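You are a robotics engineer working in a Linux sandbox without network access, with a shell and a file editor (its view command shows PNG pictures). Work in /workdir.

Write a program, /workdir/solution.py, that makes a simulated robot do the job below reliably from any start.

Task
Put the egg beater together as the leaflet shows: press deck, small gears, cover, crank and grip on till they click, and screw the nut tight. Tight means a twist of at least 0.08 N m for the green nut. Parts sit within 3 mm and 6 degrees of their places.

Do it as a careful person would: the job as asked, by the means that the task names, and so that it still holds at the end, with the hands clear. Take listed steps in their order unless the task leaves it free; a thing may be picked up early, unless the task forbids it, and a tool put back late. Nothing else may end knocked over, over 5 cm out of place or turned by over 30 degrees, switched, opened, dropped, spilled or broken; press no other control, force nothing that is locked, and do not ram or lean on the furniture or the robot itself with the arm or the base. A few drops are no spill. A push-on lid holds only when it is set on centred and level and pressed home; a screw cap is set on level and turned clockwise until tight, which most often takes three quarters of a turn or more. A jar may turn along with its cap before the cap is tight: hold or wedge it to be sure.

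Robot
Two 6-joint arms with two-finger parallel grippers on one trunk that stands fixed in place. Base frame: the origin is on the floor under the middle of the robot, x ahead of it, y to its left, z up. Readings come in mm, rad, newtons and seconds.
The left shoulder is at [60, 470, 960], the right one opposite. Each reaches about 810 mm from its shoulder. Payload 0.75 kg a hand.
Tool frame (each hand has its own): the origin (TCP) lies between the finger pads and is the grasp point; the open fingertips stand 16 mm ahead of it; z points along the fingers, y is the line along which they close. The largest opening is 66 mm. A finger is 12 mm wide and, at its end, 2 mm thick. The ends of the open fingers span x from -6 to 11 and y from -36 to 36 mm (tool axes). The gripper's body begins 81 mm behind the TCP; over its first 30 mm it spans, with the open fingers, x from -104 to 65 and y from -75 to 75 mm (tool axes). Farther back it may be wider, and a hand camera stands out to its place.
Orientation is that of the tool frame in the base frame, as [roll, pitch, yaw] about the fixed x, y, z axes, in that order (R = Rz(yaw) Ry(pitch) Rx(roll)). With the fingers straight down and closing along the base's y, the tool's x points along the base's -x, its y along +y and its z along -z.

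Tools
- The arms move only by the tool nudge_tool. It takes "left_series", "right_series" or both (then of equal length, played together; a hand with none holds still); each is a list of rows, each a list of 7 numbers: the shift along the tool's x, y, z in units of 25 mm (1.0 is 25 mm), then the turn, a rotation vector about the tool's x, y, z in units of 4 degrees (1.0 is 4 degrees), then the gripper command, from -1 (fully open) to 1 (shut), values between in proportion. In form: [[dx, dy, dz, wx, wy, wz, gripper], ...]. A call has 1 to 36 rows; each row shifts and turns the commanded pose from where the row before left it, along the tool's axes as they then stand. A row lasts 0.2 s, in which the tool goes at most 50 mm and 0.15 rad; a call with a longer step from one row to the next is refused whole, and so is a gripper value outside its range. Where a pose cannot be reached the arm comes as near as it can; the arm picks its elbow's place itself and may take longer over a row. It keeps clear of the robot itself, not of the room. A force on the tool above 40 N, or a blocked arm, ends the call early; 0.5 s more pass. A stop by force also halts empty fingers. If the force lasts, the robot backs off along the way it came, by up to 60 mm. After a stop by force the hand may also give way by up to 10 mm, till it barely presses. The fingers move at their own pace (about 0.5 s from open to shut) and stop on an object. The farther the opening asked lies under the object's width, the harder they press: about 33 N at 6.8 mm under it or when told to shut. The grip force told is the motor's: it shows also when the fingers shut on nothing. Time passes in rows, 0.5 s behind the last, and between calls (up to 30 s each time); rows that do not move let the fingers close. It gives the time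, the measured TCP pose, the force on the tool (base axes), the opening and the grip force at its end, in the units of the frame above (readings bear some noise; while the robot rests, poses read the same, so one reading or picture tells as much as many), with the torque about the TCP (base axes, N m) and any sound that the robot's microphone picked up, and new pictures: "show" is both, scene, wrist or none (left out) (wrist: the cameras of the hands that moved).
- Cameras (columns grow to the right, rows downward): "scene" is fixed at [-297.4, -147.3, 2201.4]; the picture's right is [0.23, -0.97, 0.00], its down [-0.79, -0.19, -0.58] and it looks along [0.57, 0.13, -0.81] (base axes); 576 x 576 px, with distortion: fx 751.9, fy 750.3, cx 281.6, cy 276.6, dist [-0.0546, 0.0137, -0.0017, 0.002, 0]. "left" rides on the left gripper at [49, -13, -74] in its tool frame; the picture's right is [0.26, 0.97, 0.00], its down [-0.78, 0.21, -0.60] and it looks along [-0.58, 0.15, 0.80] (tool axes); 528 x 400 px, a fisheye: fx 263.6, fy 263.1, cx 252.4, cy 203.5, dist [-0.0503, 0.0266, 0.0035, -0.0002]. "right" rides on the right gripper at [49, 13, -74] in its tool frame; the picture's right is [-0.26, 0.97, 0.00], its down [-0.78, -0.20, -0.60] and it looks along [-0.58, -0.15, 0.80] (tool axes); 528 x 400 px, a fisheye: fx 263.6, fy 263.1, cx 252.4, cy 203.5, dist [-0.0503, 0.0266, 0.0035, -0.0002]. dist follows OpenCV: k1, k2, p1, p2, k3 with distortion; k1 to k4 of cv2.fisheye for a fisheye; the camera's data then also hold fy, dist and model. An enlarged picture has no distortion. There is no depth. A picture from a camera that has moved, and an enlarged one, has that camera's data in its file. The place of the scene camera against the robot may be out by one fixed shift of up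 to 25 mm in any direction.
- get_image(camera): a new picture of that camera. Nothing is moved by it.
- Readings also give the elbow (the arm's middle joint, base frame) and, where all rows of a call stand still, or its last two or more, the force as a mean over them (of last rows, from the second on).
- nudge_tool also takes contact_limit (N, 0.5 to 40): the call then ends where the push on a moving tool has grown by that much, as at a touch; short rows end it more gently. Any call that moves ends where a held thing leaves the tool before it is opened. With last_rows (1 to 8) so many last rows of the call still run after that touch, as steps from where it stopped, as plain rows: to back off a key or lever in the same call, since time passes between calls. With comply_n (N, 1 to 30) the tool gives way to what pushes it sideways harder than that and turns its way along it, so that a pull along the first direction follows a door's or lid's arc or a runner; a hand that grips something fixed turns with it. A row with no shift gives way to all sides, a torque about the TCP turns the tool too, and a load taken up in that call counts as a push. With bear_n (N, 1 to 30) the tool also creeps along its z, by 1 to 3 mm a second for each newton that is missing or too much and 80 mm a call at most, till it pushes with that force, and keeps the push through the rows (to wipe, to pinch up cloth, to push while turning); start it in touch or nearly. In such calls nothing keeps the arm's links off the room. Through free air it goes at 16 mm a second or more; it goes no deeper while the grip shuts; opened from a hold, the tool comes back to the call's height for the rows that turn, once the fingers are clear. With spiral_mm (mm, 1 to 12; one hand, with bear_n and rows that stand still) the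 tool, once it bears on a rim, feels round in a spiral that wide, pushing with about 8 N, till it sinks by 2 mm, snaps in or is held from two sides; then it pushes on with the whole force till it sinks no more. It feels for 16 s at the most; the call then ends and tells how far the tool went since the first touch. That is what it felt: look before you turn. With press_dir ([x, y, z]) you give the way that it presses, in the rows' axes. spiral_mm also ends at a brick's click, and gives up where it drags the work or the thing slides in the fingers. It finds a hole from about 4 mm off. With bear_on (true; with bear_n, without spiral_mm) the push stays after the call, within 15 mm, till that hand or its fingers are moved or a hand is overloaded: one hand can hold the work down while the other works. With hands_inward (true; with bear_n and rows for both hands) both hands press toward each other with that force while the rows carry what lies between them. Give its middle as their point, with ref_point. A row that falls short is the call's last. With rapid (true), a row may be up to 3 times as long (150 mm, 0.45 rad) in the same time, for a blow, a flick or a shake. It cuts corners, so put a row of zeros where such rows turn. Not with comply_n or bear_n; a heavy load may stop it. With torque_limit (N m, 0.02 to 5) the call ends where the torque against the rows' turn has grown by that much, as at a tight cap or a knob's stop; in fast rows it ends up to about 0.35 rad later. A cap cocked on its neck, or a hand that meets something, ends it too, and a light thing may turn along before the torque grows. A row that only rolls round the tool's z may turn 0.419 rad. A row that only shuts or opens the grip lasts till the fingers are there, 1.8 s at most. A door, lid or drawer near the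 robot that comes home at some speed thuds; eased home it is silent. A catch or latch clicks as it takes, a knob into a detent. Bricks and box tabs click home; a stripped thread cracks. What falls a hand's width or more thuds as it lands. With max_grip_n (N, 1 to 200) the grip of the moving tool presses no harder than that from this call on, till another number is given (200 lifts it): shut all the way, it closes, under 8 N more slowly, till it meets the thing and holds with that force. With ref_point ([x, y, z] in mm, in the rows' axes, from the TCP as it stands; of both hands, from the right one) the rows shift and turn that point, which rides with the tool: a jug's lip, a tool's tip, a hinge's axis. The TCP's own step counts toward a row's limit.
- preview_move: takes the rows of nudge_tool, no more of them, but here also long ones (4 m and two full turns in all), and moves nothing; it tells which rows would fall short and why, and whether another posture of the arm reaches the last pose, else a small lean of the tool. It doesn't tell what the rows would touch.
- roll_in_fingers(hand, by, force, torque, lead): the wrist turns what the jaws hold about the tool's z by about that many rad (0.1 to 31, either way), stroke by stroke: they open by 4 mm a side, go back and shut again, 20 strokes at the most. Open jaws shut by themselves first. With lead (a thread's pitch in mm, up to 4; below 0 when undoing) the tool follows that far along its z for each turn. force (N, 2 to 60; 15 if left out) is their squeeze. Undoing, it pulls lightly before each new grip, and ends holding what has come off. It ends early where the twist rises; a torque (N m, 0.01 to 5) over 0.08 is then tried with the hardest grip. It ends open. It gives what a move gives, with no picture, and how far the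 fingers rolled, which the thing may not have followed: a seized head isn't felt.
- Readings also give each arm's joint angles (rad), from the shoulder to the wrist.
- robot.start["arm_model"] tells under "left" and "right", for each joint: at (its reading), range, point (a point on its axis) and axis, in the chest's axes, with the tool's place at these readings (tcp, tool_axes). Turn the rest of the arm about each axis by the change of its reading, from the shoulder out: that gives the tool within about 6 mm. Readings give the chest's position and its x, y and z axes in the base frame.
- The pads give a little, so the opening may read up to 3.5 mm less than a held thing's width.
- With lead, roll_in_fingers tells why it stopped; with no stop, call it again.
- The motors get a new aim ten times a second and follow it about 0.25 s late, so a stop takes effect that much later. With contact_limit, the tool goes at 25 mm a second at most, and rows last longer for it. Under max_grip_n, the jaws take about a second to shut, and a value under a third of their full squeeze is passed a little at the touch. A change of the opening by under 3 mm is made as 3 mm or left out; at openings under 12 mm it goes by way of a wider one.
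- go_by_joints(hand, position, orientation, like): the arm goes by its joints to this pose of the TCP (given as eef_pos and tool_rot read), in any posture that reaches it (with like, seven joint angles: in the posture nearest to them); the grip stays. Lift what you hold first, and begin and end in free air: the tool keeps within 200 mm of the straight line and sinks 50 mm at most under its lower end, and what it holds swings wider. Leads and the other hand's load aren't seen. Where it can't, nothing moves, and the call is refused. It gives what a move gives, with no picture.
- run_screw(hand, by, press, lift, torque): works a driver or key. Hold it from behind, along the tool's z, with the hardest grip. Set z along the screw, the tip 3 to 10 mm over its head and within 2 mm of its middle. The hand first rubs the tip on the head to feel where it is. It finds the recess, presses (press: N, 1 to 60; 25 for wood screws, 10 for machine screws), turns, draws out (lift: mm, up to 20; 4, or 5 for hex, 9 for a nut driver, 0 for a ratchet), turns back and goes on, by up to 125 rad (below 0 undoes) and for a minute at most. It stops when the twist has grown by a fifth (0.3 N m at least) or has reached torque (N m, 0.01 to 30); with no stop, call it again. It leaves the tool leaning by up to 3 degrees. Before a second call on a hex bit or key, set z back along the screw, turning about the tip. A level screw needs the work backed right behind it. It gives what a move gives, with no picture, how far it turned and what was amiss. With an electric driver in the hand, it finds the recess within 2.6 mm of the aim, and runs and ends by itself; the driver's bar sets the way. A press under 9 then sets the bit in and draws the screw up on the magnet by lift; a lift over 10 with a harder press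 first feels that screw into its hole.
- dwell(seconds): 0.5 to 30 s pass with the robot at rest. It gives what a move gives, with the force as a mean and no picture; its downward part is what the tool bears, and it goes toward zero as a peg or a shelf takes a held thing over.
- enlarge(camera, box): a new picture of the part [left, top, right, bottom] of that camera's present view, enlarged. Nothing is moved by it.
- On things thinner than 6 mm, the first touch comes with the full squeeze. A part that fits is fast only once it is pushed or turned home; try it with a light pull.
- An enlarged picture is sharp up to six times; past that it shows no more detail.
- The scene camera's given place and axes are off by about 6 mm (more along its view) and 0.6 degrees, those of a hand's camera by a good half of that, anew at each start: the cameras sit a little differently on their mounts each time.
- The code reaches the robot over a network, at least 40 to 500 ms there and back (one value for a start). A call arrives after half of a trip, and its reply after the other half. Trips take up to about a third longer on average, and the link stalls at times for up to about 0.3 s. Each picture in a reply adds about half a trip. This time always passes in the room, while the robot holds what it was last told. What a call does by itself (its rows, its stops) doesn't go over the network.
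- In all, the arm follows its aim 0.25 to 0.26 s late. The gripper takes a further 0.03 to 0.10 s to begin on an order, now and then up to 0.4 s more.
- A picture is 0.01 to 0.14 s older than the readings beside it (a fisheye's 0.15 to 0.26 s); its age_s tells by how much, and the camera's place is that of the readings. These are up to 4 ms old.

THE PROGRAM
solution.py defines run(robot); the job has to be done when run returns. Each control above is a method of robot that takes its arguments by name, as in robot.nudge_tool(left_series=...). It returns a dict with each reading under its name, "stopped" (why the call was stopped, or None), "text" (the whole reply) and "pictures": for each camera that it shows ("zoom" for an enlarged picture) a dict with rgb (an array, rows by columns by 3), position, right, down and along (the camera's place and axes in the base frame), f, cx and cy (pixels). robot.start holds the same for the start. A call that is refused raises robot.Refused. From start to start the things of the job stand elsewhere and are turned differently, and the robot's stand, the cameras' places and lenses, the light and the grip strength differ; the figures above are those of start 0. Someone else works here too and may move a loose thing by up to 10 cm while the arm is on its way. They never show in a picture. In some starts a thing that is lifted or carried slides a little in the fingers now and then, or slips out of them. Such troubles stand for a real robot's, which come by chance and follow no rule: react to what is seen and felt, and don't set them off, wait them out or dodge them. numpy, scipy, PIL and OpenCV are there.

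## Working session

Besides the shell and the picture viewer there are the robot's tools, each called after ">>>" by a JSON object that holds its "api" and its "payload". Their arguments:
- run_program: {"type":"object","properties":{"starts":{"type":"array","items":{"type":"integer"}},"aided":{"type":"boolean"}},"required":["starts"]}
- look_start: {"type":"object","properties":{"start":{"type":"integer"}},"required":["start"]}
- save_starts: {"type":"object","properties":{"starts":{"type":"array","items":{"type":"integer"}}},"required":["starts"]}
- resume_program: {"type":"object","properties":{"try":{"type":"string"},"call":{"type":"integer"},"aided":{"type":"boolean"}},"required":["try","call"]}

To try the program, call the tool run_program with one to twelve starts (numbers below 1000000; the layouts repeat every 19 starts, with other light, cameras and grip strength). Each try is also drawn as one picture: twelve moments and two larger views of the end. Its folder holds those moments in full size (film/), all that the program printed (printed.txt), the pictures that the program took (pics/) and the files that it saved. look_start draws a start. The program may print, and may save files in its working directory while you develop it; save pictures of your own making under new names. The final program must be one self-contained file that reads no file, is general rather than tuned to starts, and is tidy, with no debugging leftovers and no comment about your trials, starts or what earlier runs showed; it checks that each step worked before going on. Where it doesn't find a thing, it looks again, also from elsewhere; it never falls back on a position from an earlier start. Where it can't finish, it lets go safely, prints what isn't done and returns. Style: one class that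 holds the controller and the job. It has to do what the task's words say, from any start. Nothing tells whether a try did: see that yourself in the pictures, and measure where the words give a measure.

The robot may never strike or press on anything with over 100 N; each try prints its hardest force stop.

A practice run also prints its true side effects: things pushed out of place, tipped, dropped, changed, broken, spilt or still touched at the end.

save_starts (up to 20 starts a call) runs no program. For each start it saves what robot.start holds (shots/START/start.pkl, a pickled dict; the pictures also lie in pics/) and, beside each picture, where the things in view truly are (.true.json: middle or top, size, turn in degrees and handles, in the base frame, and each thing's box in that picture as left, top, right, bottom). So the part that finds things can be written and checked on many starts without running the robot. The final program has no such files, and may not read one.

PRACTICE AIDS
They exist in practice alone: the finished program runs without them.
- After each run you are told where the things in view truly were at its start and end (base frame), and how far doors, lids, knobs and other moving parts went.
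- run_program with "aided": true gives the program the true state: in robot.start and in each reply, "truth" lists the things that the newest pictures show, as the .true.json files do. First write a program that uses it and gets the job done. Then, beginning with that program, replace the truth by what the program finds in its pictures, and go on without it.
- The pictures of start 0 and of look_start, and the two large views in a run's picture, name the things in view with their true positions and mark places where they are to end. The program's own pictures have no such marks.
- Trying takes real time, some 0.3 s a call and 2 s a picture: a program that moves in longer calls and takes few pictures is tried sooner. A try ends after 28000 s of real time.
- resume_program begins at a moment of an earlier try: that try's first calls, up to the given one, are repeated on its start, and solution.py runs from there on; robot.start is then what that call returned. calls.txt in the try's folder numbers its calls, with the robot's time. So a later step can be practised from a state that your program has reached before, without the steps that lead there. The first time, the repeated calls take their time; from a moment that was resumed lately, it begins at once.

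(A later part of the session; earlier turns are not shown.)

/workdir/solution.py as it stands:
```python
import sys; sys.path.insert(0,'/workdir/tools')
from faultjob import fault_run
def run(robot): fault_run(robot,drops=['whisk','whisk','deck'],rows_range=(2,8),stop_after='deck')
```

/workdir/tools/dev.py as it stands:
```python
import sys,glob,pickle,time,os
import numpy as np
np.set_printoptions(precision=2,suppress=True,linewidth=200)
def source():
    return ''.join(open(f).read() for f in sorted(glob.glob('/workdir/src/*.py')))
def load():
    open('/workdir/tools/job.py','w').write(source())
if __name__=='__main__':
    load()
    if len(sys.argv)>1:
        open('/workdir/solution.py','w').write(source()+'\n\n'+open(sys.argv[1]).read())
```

```bash
cd /workdir; python3 tools/dev.py; python3 tools/final.py /tmp/final_try.py; wc /tmp/final_try.py; sed -n 1,330p /tmp/final_try.py
```

```text
unused local search score
unused local strays total
lines 1913 long []
 1913 12307 98300 /tmp/final_try.py
"""Assemble the egg beater: whisks, deck, drive gear, small gears, cover, crank, grip and nut.

Lengths are mm and angles rad. The arms calibrate themselves on the worktop's grain; all poses
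are then true ones, as the hand cameras see them.
"""
from contextlib import suppress
from types import SimpleNamespace as Record

import cv2
import numpy as np
from scipy.spatial import cKDTree
from scipy.spatial.transform import Rotation

HANDS = ("left", "right")
OTHER = {"left": "right", "right": "left"}
MOVING = [0, 1, 3, 4, 5, 6]
TOP = 900.0
UP = np.array([0.0, 0.0, 1.0])
STAR = np.r_[np.eye(3), -np.eye(3)]
DEG = np.pi / 180
SPINS = np.arange(0, 360, 10) * DEG


def turn(vector):
    """The rotation matrix of a rotation vector."""
    return cv2.Rodrigues(np.asarray(vector, float))[0]


def turn_of(matrix):
    """The rotation vector of a rotation matrix."""
    return Rotation.from_matrix(matrix).as_rotvec()


def apart(pose, other):
    """The shift and the turn that lead from the other pose to this one."""
    return np.r_[pose[0] - other[0], turn_of(pose[1] @ other[1].T)]


def unit(v):
    return v / np.maximum(np.linalg.norm(v, axis=-1, keepdims=True), 1e-12)


def square_up(matrix):
    u, _, vt = np.linalg.svd(matrix)
    return u @ vt


def wrap(angle, period=2 * np.pi):
    return (angle + period / 2) % period - period / 2


def among(thing, things):
    return any(thing is other for other in things)


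def heading(angle):
    return np.array([np.cos(angle), np.sin(angle), 0.0])


def bearing(v):
    return np.arctan2(v[1], v[0])


def righting(axis):
    """The least turn that makes an axis point straight up."""
    return turn(unit(np.cross(axis, UP)) * np.arccos(np.clip(axis[2], -1, 1)))


def leaning(lean, azimuth, roll=0.0):
    """Tool axes with the fingers leaning from straight down toward the azimuth."""
    z = np.sin(lean) * heading(azimuth) - np.cos(lean) * UP
    y = heading(azimuth + np.pi / 2)
    return np.c_[np.cross(y, z), y, z] @ turn([0, 0, roll])


def to_pixels(view, local):
    """Pixels of points that are given in a camera's own axes."""
    x, y, z = local[..., 0], local[..., 1], local[..., 2]
    if view.dist is None:
        scale = 1 / np.maximum(z, 1e-3)
    else:
        radius = np.hypot(x, y) + 1e-9
        angle = np.arctan2(radius, z)
        scale = angle * np.polyval([*view.dist[::-1], 1], angle ** 2) / radius
    return np.stack([x * scale, y * scale], -1) * view.focal + view.centre


def project(view, points):
    return to_pixels(view, (np.asarray(points, float) - view.place) @ view.axes)


def sample(image, pixels, outside=0):
    pixels = pixels.astype(np.float32)
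    return cv2.remap(image, pixels[..., 0], pixels[..., 1], cv2.INTER_LINEAR,
                     borderMode=cv2.BORDER_CONSTANT, borderValue=(outside,) * 4)


def blur(image, sigma):
    return cv2.GaussianBlur(image, (0, 0), sigma)


def widen(mask, size):
    return cv2.dilate(mask.astype(np.uint8), np.ones((size, size), np.uint8)) > 0


# The part of the worktop that is mapped, one cell to the millimetre.
GRID = np.stack([*np.mgrid[180:720, -620:460], np.full((540, 1080), TOP)], -1).astype(float)
CELLS = GRID[::2, ::2]
# The heights over the worktop at which a fallen part is looked for.
LEVELS = np.arange(4, 120, 6)

# Spreads of an arm's errors: joint zeros, sag, base shift, camera shift, camera turn, base tilt.
ERROR_SPREAD = np.r_[[4 * DEG] * 6, [0.3 * DEG] * 3, [6.0] * 3, [4.0] * 3, [0.4 * DEG] * 5]

# Poses from which the worktop is surveyed: the TCP, then lean, azimuth and roll in degrees.
SURVEY = {
    "left": [(270, 370, 1130, -5, 0, 0), (330, 330, 1130, 15, -15, 0), (300, 260, 1120, -5, -10, 0),
             (330, 210, 1110, 20, -60, -35), (340, 70, 1110, 5, -20, 0),
             (420, 60, 1085, 42, -55, 0), (400, 170, 1090, 35, -25, 25), (330, 150, 1120, 12, -90, -30)],
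    "right": [(300, -340, 1110, -5, 0, 0), (360, -400, 1090, 22, 20, 40), (300, -130, 1110, 0, 0, 0),
              (380, -250, 1100, 20, 0, -10), (430, -110, 1070, 42, 50, 0), (420, -260, 1050, 40, 60, 25),
              (350, -90, 1100, 18, 85, 25)],
}
PARK = {"left": np.array([250.0, 330.0, 1170.0]), "right": np.array([270.0, -370.0, 1150.0])}

# Reading less command of each joint while it turns backward and forward, and how that grows with
# the level distance of the TCP from the joint.
PLAY = np.array([[0.18, 0.2, 0.9, 0.12, 0.2, 0.22], [-0.15, -0.2, -0.08, -0.18, -0.27, -0.2]]) * DEG
SAG = np.array([[0, 4.05, 0, 2.5, 1.8, 0], [0, 0.7, 0, 2.5, 1.8, 0]]) * DEG / 1000
# Turns of the joints that are too small to matter, and the joints' stiffness in N mm a rad.
STILL = np.array([0.015, 0.04, 0.03, 0.08, 0.04, 0.1]) * DEG
STIFFNESS = np.array([190.0, 265.0, 280.0, 60.0, 95.0, 25.0]) * 1000
# How far the wrist may be from the shoulder.
REACH = 596.0

# For each part: how far from its foot it is held, when it stands and when it lies, and its width there;
# the height of its foot over the worktop when it is home, when it first meets what it goes on, and when
# it is brought over the beater; whether it clicks.
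PARTS = {kind: Record(**dict(zip(("height", "waist", "width", "seat", "gate", "entry", "clicks"), row)))
         for kind, *row in (
    ("jar", 0, 0, 0, 0, 0, 0, False),
    ("whisk", 82, 82, 6, 9, 24, 102, False),
    ("deck", 33, 42, 10, 84, 109, 124, True),
    ("drive", 19, 25, 20, 97.6, 155.5, 165, False),
    ("gear", 10, 17, 14, 98, 117, 130, True),
    ("cover", 26, 33, 32, 97.6, 134, 162, True),
    ("crank", 2.5, 8, 28, 132, 155.5, 165, True),
    ("grip", 7, 7, 18, 140, 159, 168, True),
    ("nut", 4, 9, 26, 150.7, 155.5, 166, False))}
# How each part looks: its tint and the spread of that; from above, the radius that it fills and the
# radius beyond which it ends; the least share of its edges that a fit to enlarged pictures has to find.
LOOKS = {kind: Record(**dict(zip(("tint", "spread", "inner", "outer", "plain"), row))) for kind, *row in (
    ("deck", (-0.24, 0.11, 0.95), (0.15, 0.15, 0.3), 62, 70, 0.4),
    ("cover", (0.75, 0.04, 0.25), (0.24, 0.2, 0.55), 48, 58, 0.4),
    ("jar", (0.27, 0.05, 0.12), (0.13, 0.1, 0.35), 60, 68, 0.3),
    ("rack", (-0.02, -0.23, 0.3), (0.14, 0.09, 0.35), 24, 62, 0.3),
    ("crank", (-0.24, 0.11, 0.95), (0.15, 0.15, 0.35), 12, 48, 0.4),
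    ("drive", (-0.65, 0.65, -0.15), (0.25, 0.25, 0.7), 14, 32, 0.4),
    ("gear", (0.0, -1.1, 0.15), (0.25, 0.35, 0.7), 7, 16, 0.4),
    ("nut", (-0.7, -0.57, 0.4), (0.25, 0.25, 0.7), 10, 19, 0.3),
    ("grip", (0.85, 0.0, 0.0), (0.22, 0.2, 0.5), 8, 22, 0.35),
    ("whisk", (-0.2, 0.1, 0.6), (0.15, 0.15, 0.35), 14, 62, 0.4))}
# How a part may rest on the worktop if not upright: the tilt of its axis and the height of its foot.
RESTS = {"grip": [(87 * DEG, 9.15)]}
# The shares of a part's edges that a fit to whole pictures has to find, and that leave no doubt.
SEEN, SURE = 0.3, 0.55
# How far from the model's edges a fit looks for those seen, round by round.
WIDTHS = np.geomspace(1.2, 0.11, 13)
# The pushes, in newtons, with which a part is eased on, slid down its pin and made to click, and
# with which the beater is held down.
EASY, GUIDED, FIRM, STEADY = 3.0, 8.0, 31.0, 14.0
# The height of the nut's foot over the worktop when it has been screwed down on the crank.
SCREWED = 145.0
# The steps in which the nut is turned, and the rise of the twist, in N m, at which it counts as tight:
# twice the twist that is asked for, as the reading is coarse.
NOTCH = 10 * DEG
TIGHT = 0.16


class Trouble(Exception):
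    """A step cannot be finished."""


def circle(x, y, radius, z):
    """The corners of a level circle; the radius may be a function of the angle."""
    angles = np.linspace(0, 2 * np.pi, 193)
    radii = radius(angles) if callable(radius) else radius
    return np.c_[x + radii * np.cos(angles), y + radii * np.sin(angles), z + 0 * angles]


def teeth(count):
    """The edges of a gear's teeth."""
    pitch = 0.625 * count
    tooth = np.array([[pitch - 1.55, -1.15, 8], [pitch + 1.25, -0.42, 8], [pitch + 1.25, 0.42, 8],
                      [pitch - 1.55, 1.15, 8]])
    edges = [tooth, (tooth - 8 * UP)[1:3], [tooth[1], tooth[1] - 8 * UP], [tooth[2], tooth[2] - 8 * UP]]
    return [edge @ turn([0, 0, 2 * np.pi * k / count]) for k in range(count) for edge in edges]


def shape(lathes, edges=(), blocks=(), bulk=(), period=0.0, wires=(), rough=()):
    """A part's form, with its origin in the middle of its foot.

    lathes: (x, [(radius, z), ...]), turned solids that show edges and hide things.
    edges: further edges, each as a chain of corners.
    blocks: (x, radius, low z, high z), further cylinders that hide things.
    bulk: further such cylinders, which are only in the hands' way.
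    period: the turn after which the part looks the same; 0 if it is round.
    wires: the middle lines of thin wires, each as a chain of corners.
    rough: what whole pictures show of the further edges, if these are too fine for them.
    """
    rims, blocks, cones = [], list(blocks), []
    for x, profile in lathes:
        rims += [circle(x, 0, radius, z) for radius, z in profile]
        for (r0, z0), (r1, z1) in zip(profile, profile[1:]):
            if z1 > z0:
                cones.append((x, r0, z0, r1, z1))
                blocks.append((x, min(r0, r1), z0, z1))
    fine, rough = (np.concatenate([along(edge) for edge in [*more, *rims]], 1) for more in (edges, rough or edges))
    return Record(fine=fine, rough=rough, cones=cones, blocks=blocks, bulk=blocks + list(bulk),
                  wires=[along(wire, 1.0) for wire in wires], period=period,
                  middle=np.array([19 * (period > 4), 0, fine[0, :, 2].max() / 2]))


def along(corners, gap=0.5):
    """Evenly spaced points on a chain of corners, and its direction there."""
    corners = np.asarray(corners, float)
    steps = np.diff(corners, axis=0)
    ends = np.cumsum(np.linalg.norm(steps, axis=1))
    count = max(1, round(ends[-1] / gap))
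    at = (np.arange(count) + 0.5) * ends[-1] / count
    piece = np.searchsorted(ends, at)
    tangents = unit(steps[piece])
    return corners[piece + 1] - tangents * (ends[piece] - at)[:, None], tangents


def flutes(angles):
    return 12.75 + 0.45 * np.cos(12 * angles)


SIDES = (-30.0, 30.0)
WIRE = 0.85
LOOP = [(5.3, 13.3), (17.4, 17), (22.5, 28.7), (20.8, 51.5), (4.1, 72)]
SHAPES = {
    "jar": shape([(x, [(7.5, 4.3), (7.5, 7.3), (2, 7.3), (2, 21), (1.3, 23)]) for x in SIDES],
                 [circle(0, 0, radius, z) for radius, z in ((64, 0), (64, 4), (64, 92), (61, 92))],
                 bulk=[(0, 64, 0, 92)], period=np.pi),
    "rack": shape([], [[(-60, -26, 14), (60, -26, 14), (60, 26, 14), (-60, 26, 14), (-60, -26, 14)]],
                  bulk=[(x, 29, 0, 14) for x in (-42, -14, 14, 42)] + [(x, 3, 0, 30) for x in (-38, 38)],
                  period=np.pi),
    "whisk": shape([(0, [(6.5, 0), (6.5, 16), (3, 20.3), (3, 104.3), (1.1, 108)])],
                   bulk=[(0, 25, 12, 62), (0, 12, 62, 75)], period=np.pi / 3,
                   wires=[[radius * heading(k * np.pi / 3) + z * UP for radius, z in LOOP] for k in range(6)]),
    "deck": shape([(0, [(60, 0), (60, 8), (66, 8), (66, 13)]),
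                   (0, [(5, 13), (5, 58.3), (4, 59.5), (3, 59.5), (3, 69.8), (1.7, 71.4)])],
                  [circle(x, 0, 3.65, 13) for x in SIDES] + [circle(0, 0, 43.4, 19.4), circle(0, 0, 46.4, 18)],
                  bulk=[(0, 46.4, 13, 19.4)], period=np.pi),
    "drive": shape([(0, [(10, 8), (10, 33.5), (9.3, 34.2), (8, 34.2), (8, 45.2), (7.2, 46)])],
                   [circle(0, 0, 5.3, 46), *teeth(32)], [(0, 19.5, 0, 8)], [(0, 21, 0, 8)], np.pi / 16,
                   rough=[circle(0, 0, radius, z) for radius, z in ((20.6, 0), (20.2, 8), (5.3, 46))]),
    "gear": shape([(0, [(7, 8), (7, 18)])], [circle(0, 0, 3.15, 18), *teeth(16)],
                  [(0, 9.5, 0, 8)], [(0, 11, 0, 8)], np.pi / 8,
                  rough=[circle(0, 0, radius, z) for radius, z in ((10.6, 0), (10.2, 8), (3.15, 18))]),
    "cover": shape([(0, [(51, 0), (51, 23), (50, 24), (16, 24), (16, 32), (15, 33)])],
                   [circle(0, 0, 10.6, 33)]),
    "crank": shape([(0, [(14.1, 0), (14.1, 12)]), (50, [(3, 8), (3, 25.3), (2, 26.7)])],
                   [circle(0, 0, 8.2, 12)] + [[(14, y, z), (58, y, z)] for y in (-7, 7) for z in (0.5, 7.7)],
                   [(x, 6.9, 0, 7.6) for x in range(13, 55, 5)], [(53, 9.5, 0, 8)], 2 * np.pi),
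    "grip": shape([(0, [(9.15, 0), (9.15, 20.5), (10.55, 24.5), (9.3, 28.5), (5, 30.5)])],
                  [circle(0, 0, 3.3, 0)], bulk=[(0, 10.6, 21, 29)]),
    "nut": shape([], [circle(0, 0, flutes, 0.8), circle(0, 0, flutes, 13), circle(0, 0, 10, 16)]
                 + [[13.2 * heading(k * np.pi / 6) + z * UP for z in (1, 13)] for k in range(12)],
                 [(0, 12.2, 0, 13), (0, 10, 13, 16)], [(0, 13.2, 0, 14)], np.pi / 6),
}


def part(kind, place, axes=np.eye(3)):
    """A part at a pose, with the grasps tried on it; its edges count only from its floor up, a height over its foot."""
    return Record(kind=kind, place=np.array(place, float), axes=np.array(axes, float), floor=0.0, tried=[],
                  fallen=False)


def is_lying(thing):
    return thing.axes[2, 2] < 0.5


def upright(thing):
    """A part's axes when it is stood up by the least turn."""
    return righting(thing.axes[:, 2]) @ thing.axes


def middle(thing):
    return thing.place + thing.axes @ SHAPES[thing.kind].middle


def outline(thing, eye, stride, rough):
    """Points along a part's edges as seen from the eye, and their tangents."""
    model = SHAPES[thing.kind]
    eye = (eye - thing.place) @ thing.axes
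    pieces = [model.rough if rough else model.fine]
    for x, r0, z0, r1, z1 in model.cones:
        toward = eye - [x, 0, z0]
        cosine = (r0 + (r1 - r0) / (z1 - z0) * toward[2]) / np.hypot(*toward[:2])
        for side in (-1, 1) * (abs(cosine) < 0.9).item():
            out = heading(bearing(toward) + side * np.arccos(cosine))
            pieces.append(along([[x, 0, z0] + r0 * out, [x, 0, z1] + r1 * out]))
    for points, tangents in model.wires:
        out = WIRE * unit(np.cross(tangents, eye - points))
        pieces += [(points + out, tangents), (points - out, tangents)]
    points, tangents = (np.concatenate(piece)[::stride] for piece in zip(*pieces))
    above = points[:, 2] >= thing.floor
    return thing.place + points[above] @ thing.axes.T, tangents[above] @ thing.axes.T


def hidden_by(thing, points, eye):
    """Which points a part hides from the eye."""
    start = (points - thing.place) @ thing.axes
    ray = (eye - points) @ thing.axes + 1e-9
    hidden = np.zeros(len(points), bool)
    for x, radius, low, high in SHAPES[thing.kind].blocks:
        ends = (np.array([[low + 0.03], [high - 0.03]]) - start[:, 2]) / ray[:, 2]
        first, last = np.maximum(ends.min(0), 0), np.minimum(ends.max(0), 1)
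        flat = start[:, :2] - [x, 0]
        nearest = np.clip(-(flat * ray[:, :2]).sum(1) / (ray[:, :2] ** 2).sum(1), first, last)
        hidden |= (first < last) & (np.linalg.norm(flat + nearest[:, None] * ray[:, :2], axis=1)
                                    < radius - 0.05)
    return hidden


def distance_to(thing, points):
    """How far points are from a part; below 0 inside it."""
```

```bash
cd /workdir; sed -n 330,760p /tmp/final_try.py
```

```text
    """How far points are from a part; below 0 inside it."""
    local = (points - thing.place) @ thing.axes
    gaps = []
    for x, radius, low, high in SHAPES[thing.kind].bulk:
        aside = np.hypot(local[:, 0] - x, local[:, 1]) - radius
        if thing.kind == "jar":
            aside = np.maximum(aside, -3 - aside)
        over = np.maximum(low - local[:, 2], local[:, 2] - high)
        gaps.append(np.where(np.minimum(aside, over) > 0, np.hypot(aside, over), np.maximum(aside, over)))
    return np.min(gaps, axis=0)


# The fingertip's lower corner, and one finger as half-spaces a x + b y + c z <= d with y from its
# inner face outward, both in the tool's axes.
TIP = np.array([8.5, 0.0, 15.5])
FINGER = np.array([[0, -1, 0, 0.5], [0, 0, 1, 17], [0, 0, -1, 75], [0, 1, 0.45, 10.7],
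                   [1, 0, 0.28, 14], [-1, 0, 0.36, 10.5]])


def box(*sides, gap=12):
    """Points that fill a box."""
    return np.stack(np.meshgrid(*[np.linspace(low, high, 2 + int((high - low) / gap))
                                  for low, high in sides]), -1).reshape(-1, 3)


FINGER_POINTS = np.concatenate([
    box((-3.5 - 0.36 * back, 8.5 + 0.3 * back), (0, min(2.3 + 0.43 * back, 27)), (15.5 - back,) * 2,
        gap=4 + back / 8) for back in (0, 3, 6, 10, 14, 19, 24, 30, 37, 45, 53, 62, 75)])
BODY_POINTS = np.concatenate([box((40, 64), (-24, 24), (-90, -69)), box((-112, -55), (-24, 24), (-134, -95), gap=20),
                              box((-30, 28), (-72, 72), (-110, -70), gap=20),
                              box((-30, 30), (-30, 30), (-230, -130), gap=31)])


def hand_points(opening):
    """Points that stand for a hand, in the tool's axes."""
    finger = FINGER_POINTS + [0, opening / 2, 0]
    return np.concatenate([finger, finger * [1, -1, 1], BODY_POINTS])


def part_points(thing):
    """Points that stand for a part."""
    rims = [circle(x, 0, radius, z)[::8] for x, radius, *levels in SHAPES[thing.kind].bulk for z in levels]
    return thing.place + np.concatenate(rims) @ thing.axes.T


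def hidden_by_fingers(hand, points, eye):
    """Which points the fingers of a hand, given as (TCP, axes, opening), hide from the eye."""
    tcp, axes, opening = hand
    hidden = np.zeros(len(points), bool)
    for side in (-1, 1):
        mirror = np.array([1, side, 1])
        start = (points - tcp) @ axes * mirror - [0, opening / 2, 0]
        ray = (eye - points) @ axes * mirror
        room, rate = FINGER[:, 3] - start @ FINGER[:, :3].T, ray @ FINGER[:, :3].T + 1e-12
        first = np.where(rate < 0, room / rate, 0).max(1)
        last = np.where(rate > 0, room / rate, 1).min(1)
        hidden |= np.maximum(first, 0) < np.minimum(last, 1)
    return hidden


def shown(view, points):
    """Which points, of an array of any shape, a whole picture shows from near enough."""
    pixels = project(view, points)
    seen = ((pixels > 0) & (pixels < np.array(view.rgb.shape[1::-1]) - 1)).all(-1)
    seen &= (np.linalg.norm(pixels - view.centre, axis=-1) < 265) & (np.linalg.norm(points - view.place, axis=-1) < 450)
    for hand in view.hands:
        seen[seen] = ~hidden_by_fingers(hand, points[seen], view.place)
    return seen


def contrast(view, sigma):
    """The picture's colour gradients, by columns and by rows."""
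    cache = vars(view).setdefault("gradients", {})
    if sigma not in cache:
        smooth = blur(np.sqrt(view.rgb.astype(np.float32) + 8), sigma)
        grey = smooth.mean(2, keepdims=True)
        smooth = grey + 1.6 * (smooth - grey)
        cache[sigma] = [cv2.Sobel(smooth, cv2.CV_32F, *order, scale=sigma / 8)
                        for order in ((1, 0), (0, 1))]
    return cache[sigma]


def edge_strength(view, pixels, normals, sigma):
    """How plainly an edge with these normals runs through these pixels, from 0 to 1."""
    by_x, by_y = (sample(image, pixels) for image in contrast(view, sigma))
    nx, ny = normals[..., :1], normals[..., 1:]
    across = ((by_x * nx + by_y * ny) ** 2).sum(2)
    along = ((by_y * nx - by_x * ny) ** 2).sum(2)
    strength = np.sqrt(np.maximum(across - 3 * along, 0))
    return strength / (strength + 0.35)


def project_edges(view, points, tangents):
    """The pixels of edge points, and the edges' normals there."""
    pixels = project(view, points)
    return pixels, unit(project(view, points + 0.01 * tangents) - pixels)[..., ::-1] * [1, -1]


def visible_edges(view, thing, scene):
    """The edge points of a part that the view shows, with their pixels and normals."""
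    scale = view.focal[0] / np.linalg.norm(thing.place - view.place)
    points, tangents = outline(thing, view.place, max(1, round(9 / scale)), view.dist is not None)
    pixels, normals = project_edges(view, points, tangents)
    seen = ((pixels > 4) & (pixels < np.array(view.rgb.shape[1::-1]) - 5)).all(1)
    seen &= (points - view.place) @ view.axes[:, 2] > 10
    for other in scene:
        seen[seen] = ~hidden_by(other, points[seen], view.place)
    for hand in view.hands:
        seen[seen] = ~hidden_by_fingers(hand, points[seen], view.place)
    return points[seen], pixels[seen], normals[seen]


def pixel_slopes(view, points):
    """How the pixels of points move with the points."""
    pixels = project(view, points)
    return np.stack([project(view, points + 0.01 * axis) - pixels for axis in np.eye(3)], -1) / 0.01


def displace(thing, shift, spin, pivot):
    rotation = turn(spin)
    thing.place = pivot + rotation @ (thing.place - pivot) + shift
    thing.axes = rotation @ thing.axes


def search(views, things, scene, reach, spins=(UP * 0,), axes=np.eye(3), pivot=None):
    """Shift parts together, within the reach along three axes, and turn them to where most edges show.

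    Returns the shift and a score of the edges.
    """
    step = max(0.4, max(reach) / 10)
    shifts = np.stack(np.meshgrid(*[np.arange(-int(r / step), int(r / step) + 1) * step
                                    for r in reach]), -1).reshape(-1, 3) @ axes.T
    scores = np.zeros((len(spins), len(shifts)))
    pivot = middle(things[0]) if pivot is None else pivot
    for score, spin in zip(scores, spins):
        for thing in things:
            displace(thing, 0, spin, pivot)
        for view in views:
            for thing in things:
                points, pixels, normals = visible_edges(view, thing, scene)
                if len(points):
                    few = slice(None, None, 1 + len(points) // 200)
                    moved = pixels[few, None] + shifts @ pixel_slopes(view, points[few]).transpose(0, 2, 1)
                    scale = view.focal[0] / np.linalg.norm(thing.place - view.place)
                    sigma = int(np.clip(0.45 * step * scale + 0.5, 1, 4))
                    score += (edge_strength(view, moved, normals[few, None], sigma) - 0.15).sum(0) * few.step
        for thing in things:
            displace(thing, 0, -spin, pivot)
    scores *= 1 - 0.06 * (shifts ** 2).sum(1) / max(reach) ** 2
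    spin, shift = np.unravel_index(scores.argmax(), scores.shape)
    for thing in things:
        displace(thing, shifts[shift], spins[spin], pivot)
    return shifts[shift], scores.max()


def tumble(views, kind, spot, strays, count=900):
    """The likeliest few poses of a part that lies any way up near a spot.

    Random poses are jostled, ever more gently, toward where the views show edges and the part's colour.
    """
    random, centre = np.random.default_rng(0), SHAPES[kind].middle
    edges = np.concatenate([outline(part(kind, -centre), 400 * heading(angle), 1, True) for angle in (0, 1.6)], 1)
    edges = edges[:, random.choice(edges.shape[1], 100, replace=False)]
    size = np.linalg.norm(edges[0], axis=1).max()

    def merit(spots, turns, sigma):
        points, tangents = edges[:, None] @ turns.inv().as_matrix()
        points += spots[:, None]
        cells = np.round((points - CELLS[0, 0] - LEVELS[0] * UP) / [2, 2, 6]).astype(int)
        colour = strays[tuple(np.clip(cells, 0, np.array(strays.shape) - 1).T)].T
        plain = np.mean([edge_strength(view, *project_edges(view, points, tangents), sigma) for view in views], 0)
        return np.where(points[..., 2] > TOP - 2, plain + 0.3 * colour, -0.3).mean(1)

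    spots, turns = np.tile(spot, (count, 1)), Rotation.from_quat(random.normal(size=(count, 4)))
    for sigma, spread in ((3, 0.22), (3, 0.11), (2, 0.07), (2, 0.045), (1, 0.03), (1, 0.02)):
        best = merit(spots, turns, sigma)
        for _ in range(20):
            shifts, spins = spread * random.normal(size=(2, *spots.shape))
            tried = spots + size / 2 * shifts, Rotation.from_rotvec(spins) * turns
            merits = merit(*tried, sigma)
            better = merits > best
            best[better], spots[better], turns[better] = merits[better], tried[0][better], tried[1][better]
        order = np.argsort(-best)[:len(best) * 3 // 5]
        spots, turns = spots[order], turns[order]
    guesses = []
    for spot, axes in zip(spots, turns.as_matrix()):
        guess = part(kind, spot - axes @ centre, axes)
        if all(np.abs(np.r_[middle(other) - spot, size * (other.axes - axes)[:, 2]]).max() > 8 for other in guesses):
            guesses.append(guess)
    return guesses[:5]


def glance(view, things, scene, reach):
    """How far across one view parts lie from where they are thought to, and the score of their edges there."""
    shift, score = search([view], things, scene, (reach, reach, 0), axes=view.axes)
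    for thing in things:
        thing.place = thing.place - shift
    return np.r_[(shift @ view.axes)[:2], score]


def triangulate(views, groups, glances):
    """Shift groups of parts, and the second of two views a little, to suit the glances at them."""
    rows, sides = [np.diag([0.25] * 3 * len(groups) + [0.6] * 3)], [np.zeros(3 * len(groups) + 3)]
    for g, pair in enumerate(glances):
        for v, (view, (*shift, score)) in enumerate(zip(views, pair)):
            weight = 3 * np.clip(score / 25, 0, 1)
            rows.append(weight * np.kron(np.r_[np.eye(len(groups))[g], -v], view.axes.T[:2]))
            sides.append(weight * np.array(shift))
    shifts = np.linalg.lstsq(np.concatenate(rows), np.concatenate(sides), rcond=None)[0].reshape(-1, 3)
    for things, shift in zip([*groups, views[1:]], shifts):
        for thing in things:
            thing.place = thing.place + shift


def yaws(span, step):
    """Turns about the vertical, spread over the span."""
    count = max(1, round(span / step))
    return (np.arange(count) - count // 2)[:, None] * span / count * UP


def fit(views, groups, scene, widths=WIDTHS, slack=8.0):
    """Move groups of parts, and all views but the first a little, until the edges lie on those seen.

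    A group is (parts, pivot, spreads of the shift and the turn in base axes). For each group and
    view, the number of edge points found and the number sought are returned.
    """
    loose = slack * np.array([0.25] * 3 + [0.05 * DEG] * 3)
    spreads = np.concatenate([group[2] for group in groups] + [0 * loose] + [loose] * (len(views) - 1))
    total = np.zeros(len(spreads))
    found = np.zeros((len(groups), len(views), 2))
    for width in widths:
        normal, pull = np.eye(len(total)), -total
        found[:] = 0
        for v, view in enumerate(views):
            for g, (things, pivot, _) in enumerate(groups):
                for thing in things:
                    points, pixels, normals = visible_edges(view, thing, scene)
                    if not len(points):
                        continue
                    slopes = np.einsum("na,nai->ni", normals, pixel_slopes(view, points))
                    scale = np.linalg.norm(slopes, axis=1).mean()
                    offsets, weights = nearest_edges(view, pixels, normals, max(width * scale, 1.0))
                    found[g, v] += (weights > 0.2).sum(), len(points)
                    rows = np.zeros((len(points), len(total)))
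                    rows[:, 6 * g:6 * g + 6] = np.c_[slopes, np.cross(points - pivot, slopes)]
                    at = 6 * (len(groups) + v)
                    rows[:, at:at + 6] = -np.c_[slopes, np.cross(points - view.place, slopes)]
                    rows *= spreads
                    weights = weights / max(width * scale, 1.5) ** 2
                    normal += (rows * weights[:, None]).T @ rows
                    pull = pull + rows.T @ (weights * offsets)
        step = np.linalg.solve(normal, pull) * (1.4 if width > 0.2 else 1)
        total = total + step
        step = (step * spreads).reshape(-1, 6)
        for (things, pivot, _), change in zip(groups, step):
            for thing in things:
                displace(thing, change[:3], change[3:], pivot)
        for view, change in zip(views, step[len(groups):]):
            displace(view, change[:3], change[3:], view.place)
    return found


def share(found):
    """The share of the edge points sought that a fit found; a handful of points counts for little."""
    return found[..., 0].sum() / max(found[..., 1].sum(), 80)


def nearest_edges(view, pixels, normals, width):
    """For each edge point, the offset in pixels to the edge that it most likely is, and its weight."""
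    offsets = np.arange(-int(2.5 * width) - 2, int(2.5 * width) + 3, dtype=float)
    tangents = normals[:, ::-1] * [-1, 1]
    strength = np.mean([edge_strength(view, (pixels + shift * tangents)[:, None]
                                      + offsets[:, None] * normals[:, None], normals[:, None], 1)
                        for shift in (-2.0, 0.0, 2.0)], 0)
    before, middle, after = strength[:, :-2], strength[:, 1:-1], strength[:, 2:]
    peaks = (middle > before) & (middle >= after)
    fine = offsets[1:-1] + peaks * (after - before) / (2 * np.maximum(2 * middle - before - after, 1e-6))
    merit = peaks * middle * np.exp(-0.5 * (fine / width) ** 2)
    best = np.arange(len(pixels)), merit.argmax(1)
    return fine[best], merit[best]


class EggBeater:
    """The controller of both arms and the job that they do."""

    def __init__(self, robot):
        self.robot = robot
        self.reading = robot.start
        self.sounds = []
        self.parts = [part(kind, GRID[0, 0]) for kind in (
            "jar", "deck", "cover", "rack", "crank", "drive", "gear", "gear", "nut", "grip", "whisk", "whisk")]
        self.built = self.parts[:1]
        self.things = []
        self.arms = {hand: self.make_arm(hand) for hand in HANDS}
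        self.take(robot.start)

    # ---- Kinematics ----

    def make_arm(self, hand):
        model = self.reading["arm_model"][hand]
        chest = np.array(self.reading["chest position"])
        points = np.array(model["point"])[MOVING] + chest
        place, axes = self.read_pose(hand)
        picture = self.reading["pictures"][hand]
        view = square_up(np.c_[picture["right"], picture["down"], picture["along"]])
        return Record(zero=np.array(model["at"])[MOVING], limits=np.array(model["range"])[MOVING],
                      points=points, axes=unit(np.array(model["axis"])[MOVING]),
                      tcp=np.array(model["tcp"]) + chest,
                      tool=square_up(np.array(model["tool_axes"]).T), shoulder=points[1],
                      errors=np.zeros(len(ERROR_SPREAD)), play=PLAY.copy(), command=None,
                      joints=None, grip=-1.0, load=None, hold=None,
                      mount=((picture["position"] - place) @ axes, axes.T @ view))

    def forward(self, hand, joints):
        """The TCP, the tool axes and the Jacobian of the ideal arm."""
        arm = self.arms[hand]
        rotation, shift = np.eye(3), np.zeros(3)
        points, axes = np.empty((6, 3)), np.empty((6, 3))
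        for i in range(6):
            points[i], axes[i] = rotation @ arm.points[i] + shift, rotation @ arm.axes[i]
            step = turn(arm.axes[i] * (joints[i] - arm.zero[i]))
            shift = shift + rotation @ (arm.points[i] - step @ arm.points[i])
            rotation = rotation @ step
        tcp = rotation @ arm.tcp + shift
        return tcp, rotation @ arm.tool, np.r_[np.cross(axes, tcp - points).T, axes.T]

    def true_forward(self, hand, joints, errors=None):
        """As forward, but for the real arm at these joint readings."""
        errors = self.arms[hand].errors if errors is None else errors
        bent = joints + errors[:6]
        bent[[1, 2, 4]] -= errors[6:9] * self.forward(hand, joints)[2][2, [1, 2, 4]] / 300
        tcp, axes, jacobian = self.forward(hand, bent)
        shoulder, tilt = self.arms[hand].shoulder, turn([*errors[18:20], 0])
        return shoulder + errors[9:12] + tilt @ (tcp - shoulder), tilt @ axes, jacobian

    def inverse(self, hand, place, axes, joints, model=None):
        """The joint readings, near the given ones, for a pose; None if it is out of reach."""
        limits = self.arms[hand].limits
        for _ in range(40):
            *pose, jacobian = (model or self.true_forward)(hand, joints)
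            miss = apart((place, axes), pose)
            if np.abs(miss * [1, 1, 1, 200, 200, 200]).max() < 0.01:
                inside = (joints > limits[:, 0] + 0.04) & (joints < limits[:, 1] - 0.04)
                return joints if inside.all() else None
            step = np.linalg.lstsq(jacobian, miss, rcond=None)[0]
            joints = joints + step * min(1, 0.3 / np.abs(step).max())
        return None

    def posture(self, hand, place, axes, spare=1):
        """The joint readings, roughly, for a pose; None if it is out of reach or leaves too little to spare."""
        arm = self.arms[hand]
        upper, fore = arm.points[2] - arm.shoulder, arm.points[4] - arm.points[2]
        wrist = self.wrist(hand, place, axes)
        a, b, c = np.linalg.norm([upper, fore, wrist], axis=1)
        if not 200 < c < REACH + 7 - 4 * spare:
            return None
        ahead = unit((upper + fore) * [1, 1, 0])
        first, second = (np.arctan2(link[2], link @ ahead) for link in (upper, fore))
        rise = np.arcsin(wrist[2] / c) + np.arccos((a * a + c * c - b * b) / (2 * a * c))
        bend = np.arccos((c * c - a * a - b * b) / (2 * a * b))
        sense = arm.axes[0, 2]
        joints = np.r_[arm.zero[:3] + [sense * wrap(bearing(wrist) - bearing(ahead)), first - rise,
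                                       bend - first + second], 0, 0, 0]
        straight = self.forward(hand, joints)[1]
        joints[3:] = Rotation.from_matrix(straight.T @ axes).as_euler("ZYZ") * [sense, 1, sense]
        joints = joints - arm.errors[:6]
        inside = (joints > arm.limits[:, 0] + 0.1 * spare) & (joints < arm.limits[:, 1] - 0.1 * spare)
        return joints if inside.all() and joints[4] > (7 + 6 * spare) * DEG else None

    def read_pose(self, hand):
        return (np.array(self.reading[hand + "_eef_pos"]),
                Rotation.from_euler("xyz", self.reading[hand + "_tool_rot"]).as_matrix())

    def joints(self, hand):
        return self.arms[hand].joints

    def pose(self, hand):
        return self.true_forward(hand, self.joints(hand))[:2]

    def azimuth(self, hand, place):
        return bearing(place - self.arms[hand].shoulder)

    def wrist(self, hand, place, axes):
        """Where the wrist is at this pose, from the shoulder."""
        arm = self.arms[hand]
        return place - np.linalg.norm(arm.tcp - arm.points[4]) * axes[:, 2] - arm.shoulder - arm.errors[9:12]

    def stretch(self, hand, place, axes):
        return np.linalg.norm(self.wrist(hand, place, axes))

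    # ---- Motion ----

    def listen(self, reply):
        self.sounds += [line for line in reply["text"].splitlines() if line.startswith("heard")]

    def take(self, reply):
        """Note a reply's sounds and its joint angles, refined by the finer reading of the TCP."""
        self.reading = reply
        weight = np.array([0.01, 0.01, 0.01, 1, 1, 1])
        self.listen(reply)
        for hand, arm in self.arms.items():
            joints = np.array(reply[hand + "_joint angles"])[MOVING]
            *pose, jacobian = self.forward(hand, joints)
            miss = apart(self.read_pose(hand), pose) * weight
            system = np.r_[jacobian * weight[:, None], np.eye(6)]
            arm.joints = joints + np.linalg.lstsq(system, np.r_[miss, np.zeros(6)], rcond=None)[0]
            if arm.load is not None:
                tcp, tool = self.pose(hand)
                arm.load.place, arm.load.axes = tcp + tool @ arm.hold[0], tool @ arm.hold[1]

    def synchronise(self, hand, command):
        """Give the arm, in free air, an absolute command close by, so that its command is known."""
        place, axes = self.forward(hand, command)[:2]
        with suppress(self.robot.Refused):
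            self.take(self.robot.go_by_joints(
                hand=hand, position=place.tolist(), like=self.reading[hand + "_joint angles"],
                orientation=Rotation.from_matrix(axes).as_euler("xyz").tolist()))
        self.arms[hand].command = command

    def rows(self, hand, commands):
        """The rows that take the arm's command through these joint angles."""
        arm = self.arms[hand]
        place, axes = self.forward(hand, arm.command)[:2]
        rows = []
        for command in commands:
            goal, goal_axes = self.forward(hand, command)[:2]
            spin = turn_of(axes.T @ goal_axes)
            count = 1 + int(max(np.linalg.norm(goal - place) / 48, np.linalg.norm(spin) / 0.145))
            for _ in range(count):
                shift = axes.T @ (goal - place) / count
                rows.append([*(shift / 25), *(spin / count / (4 * DEG)), arm.grip])
```

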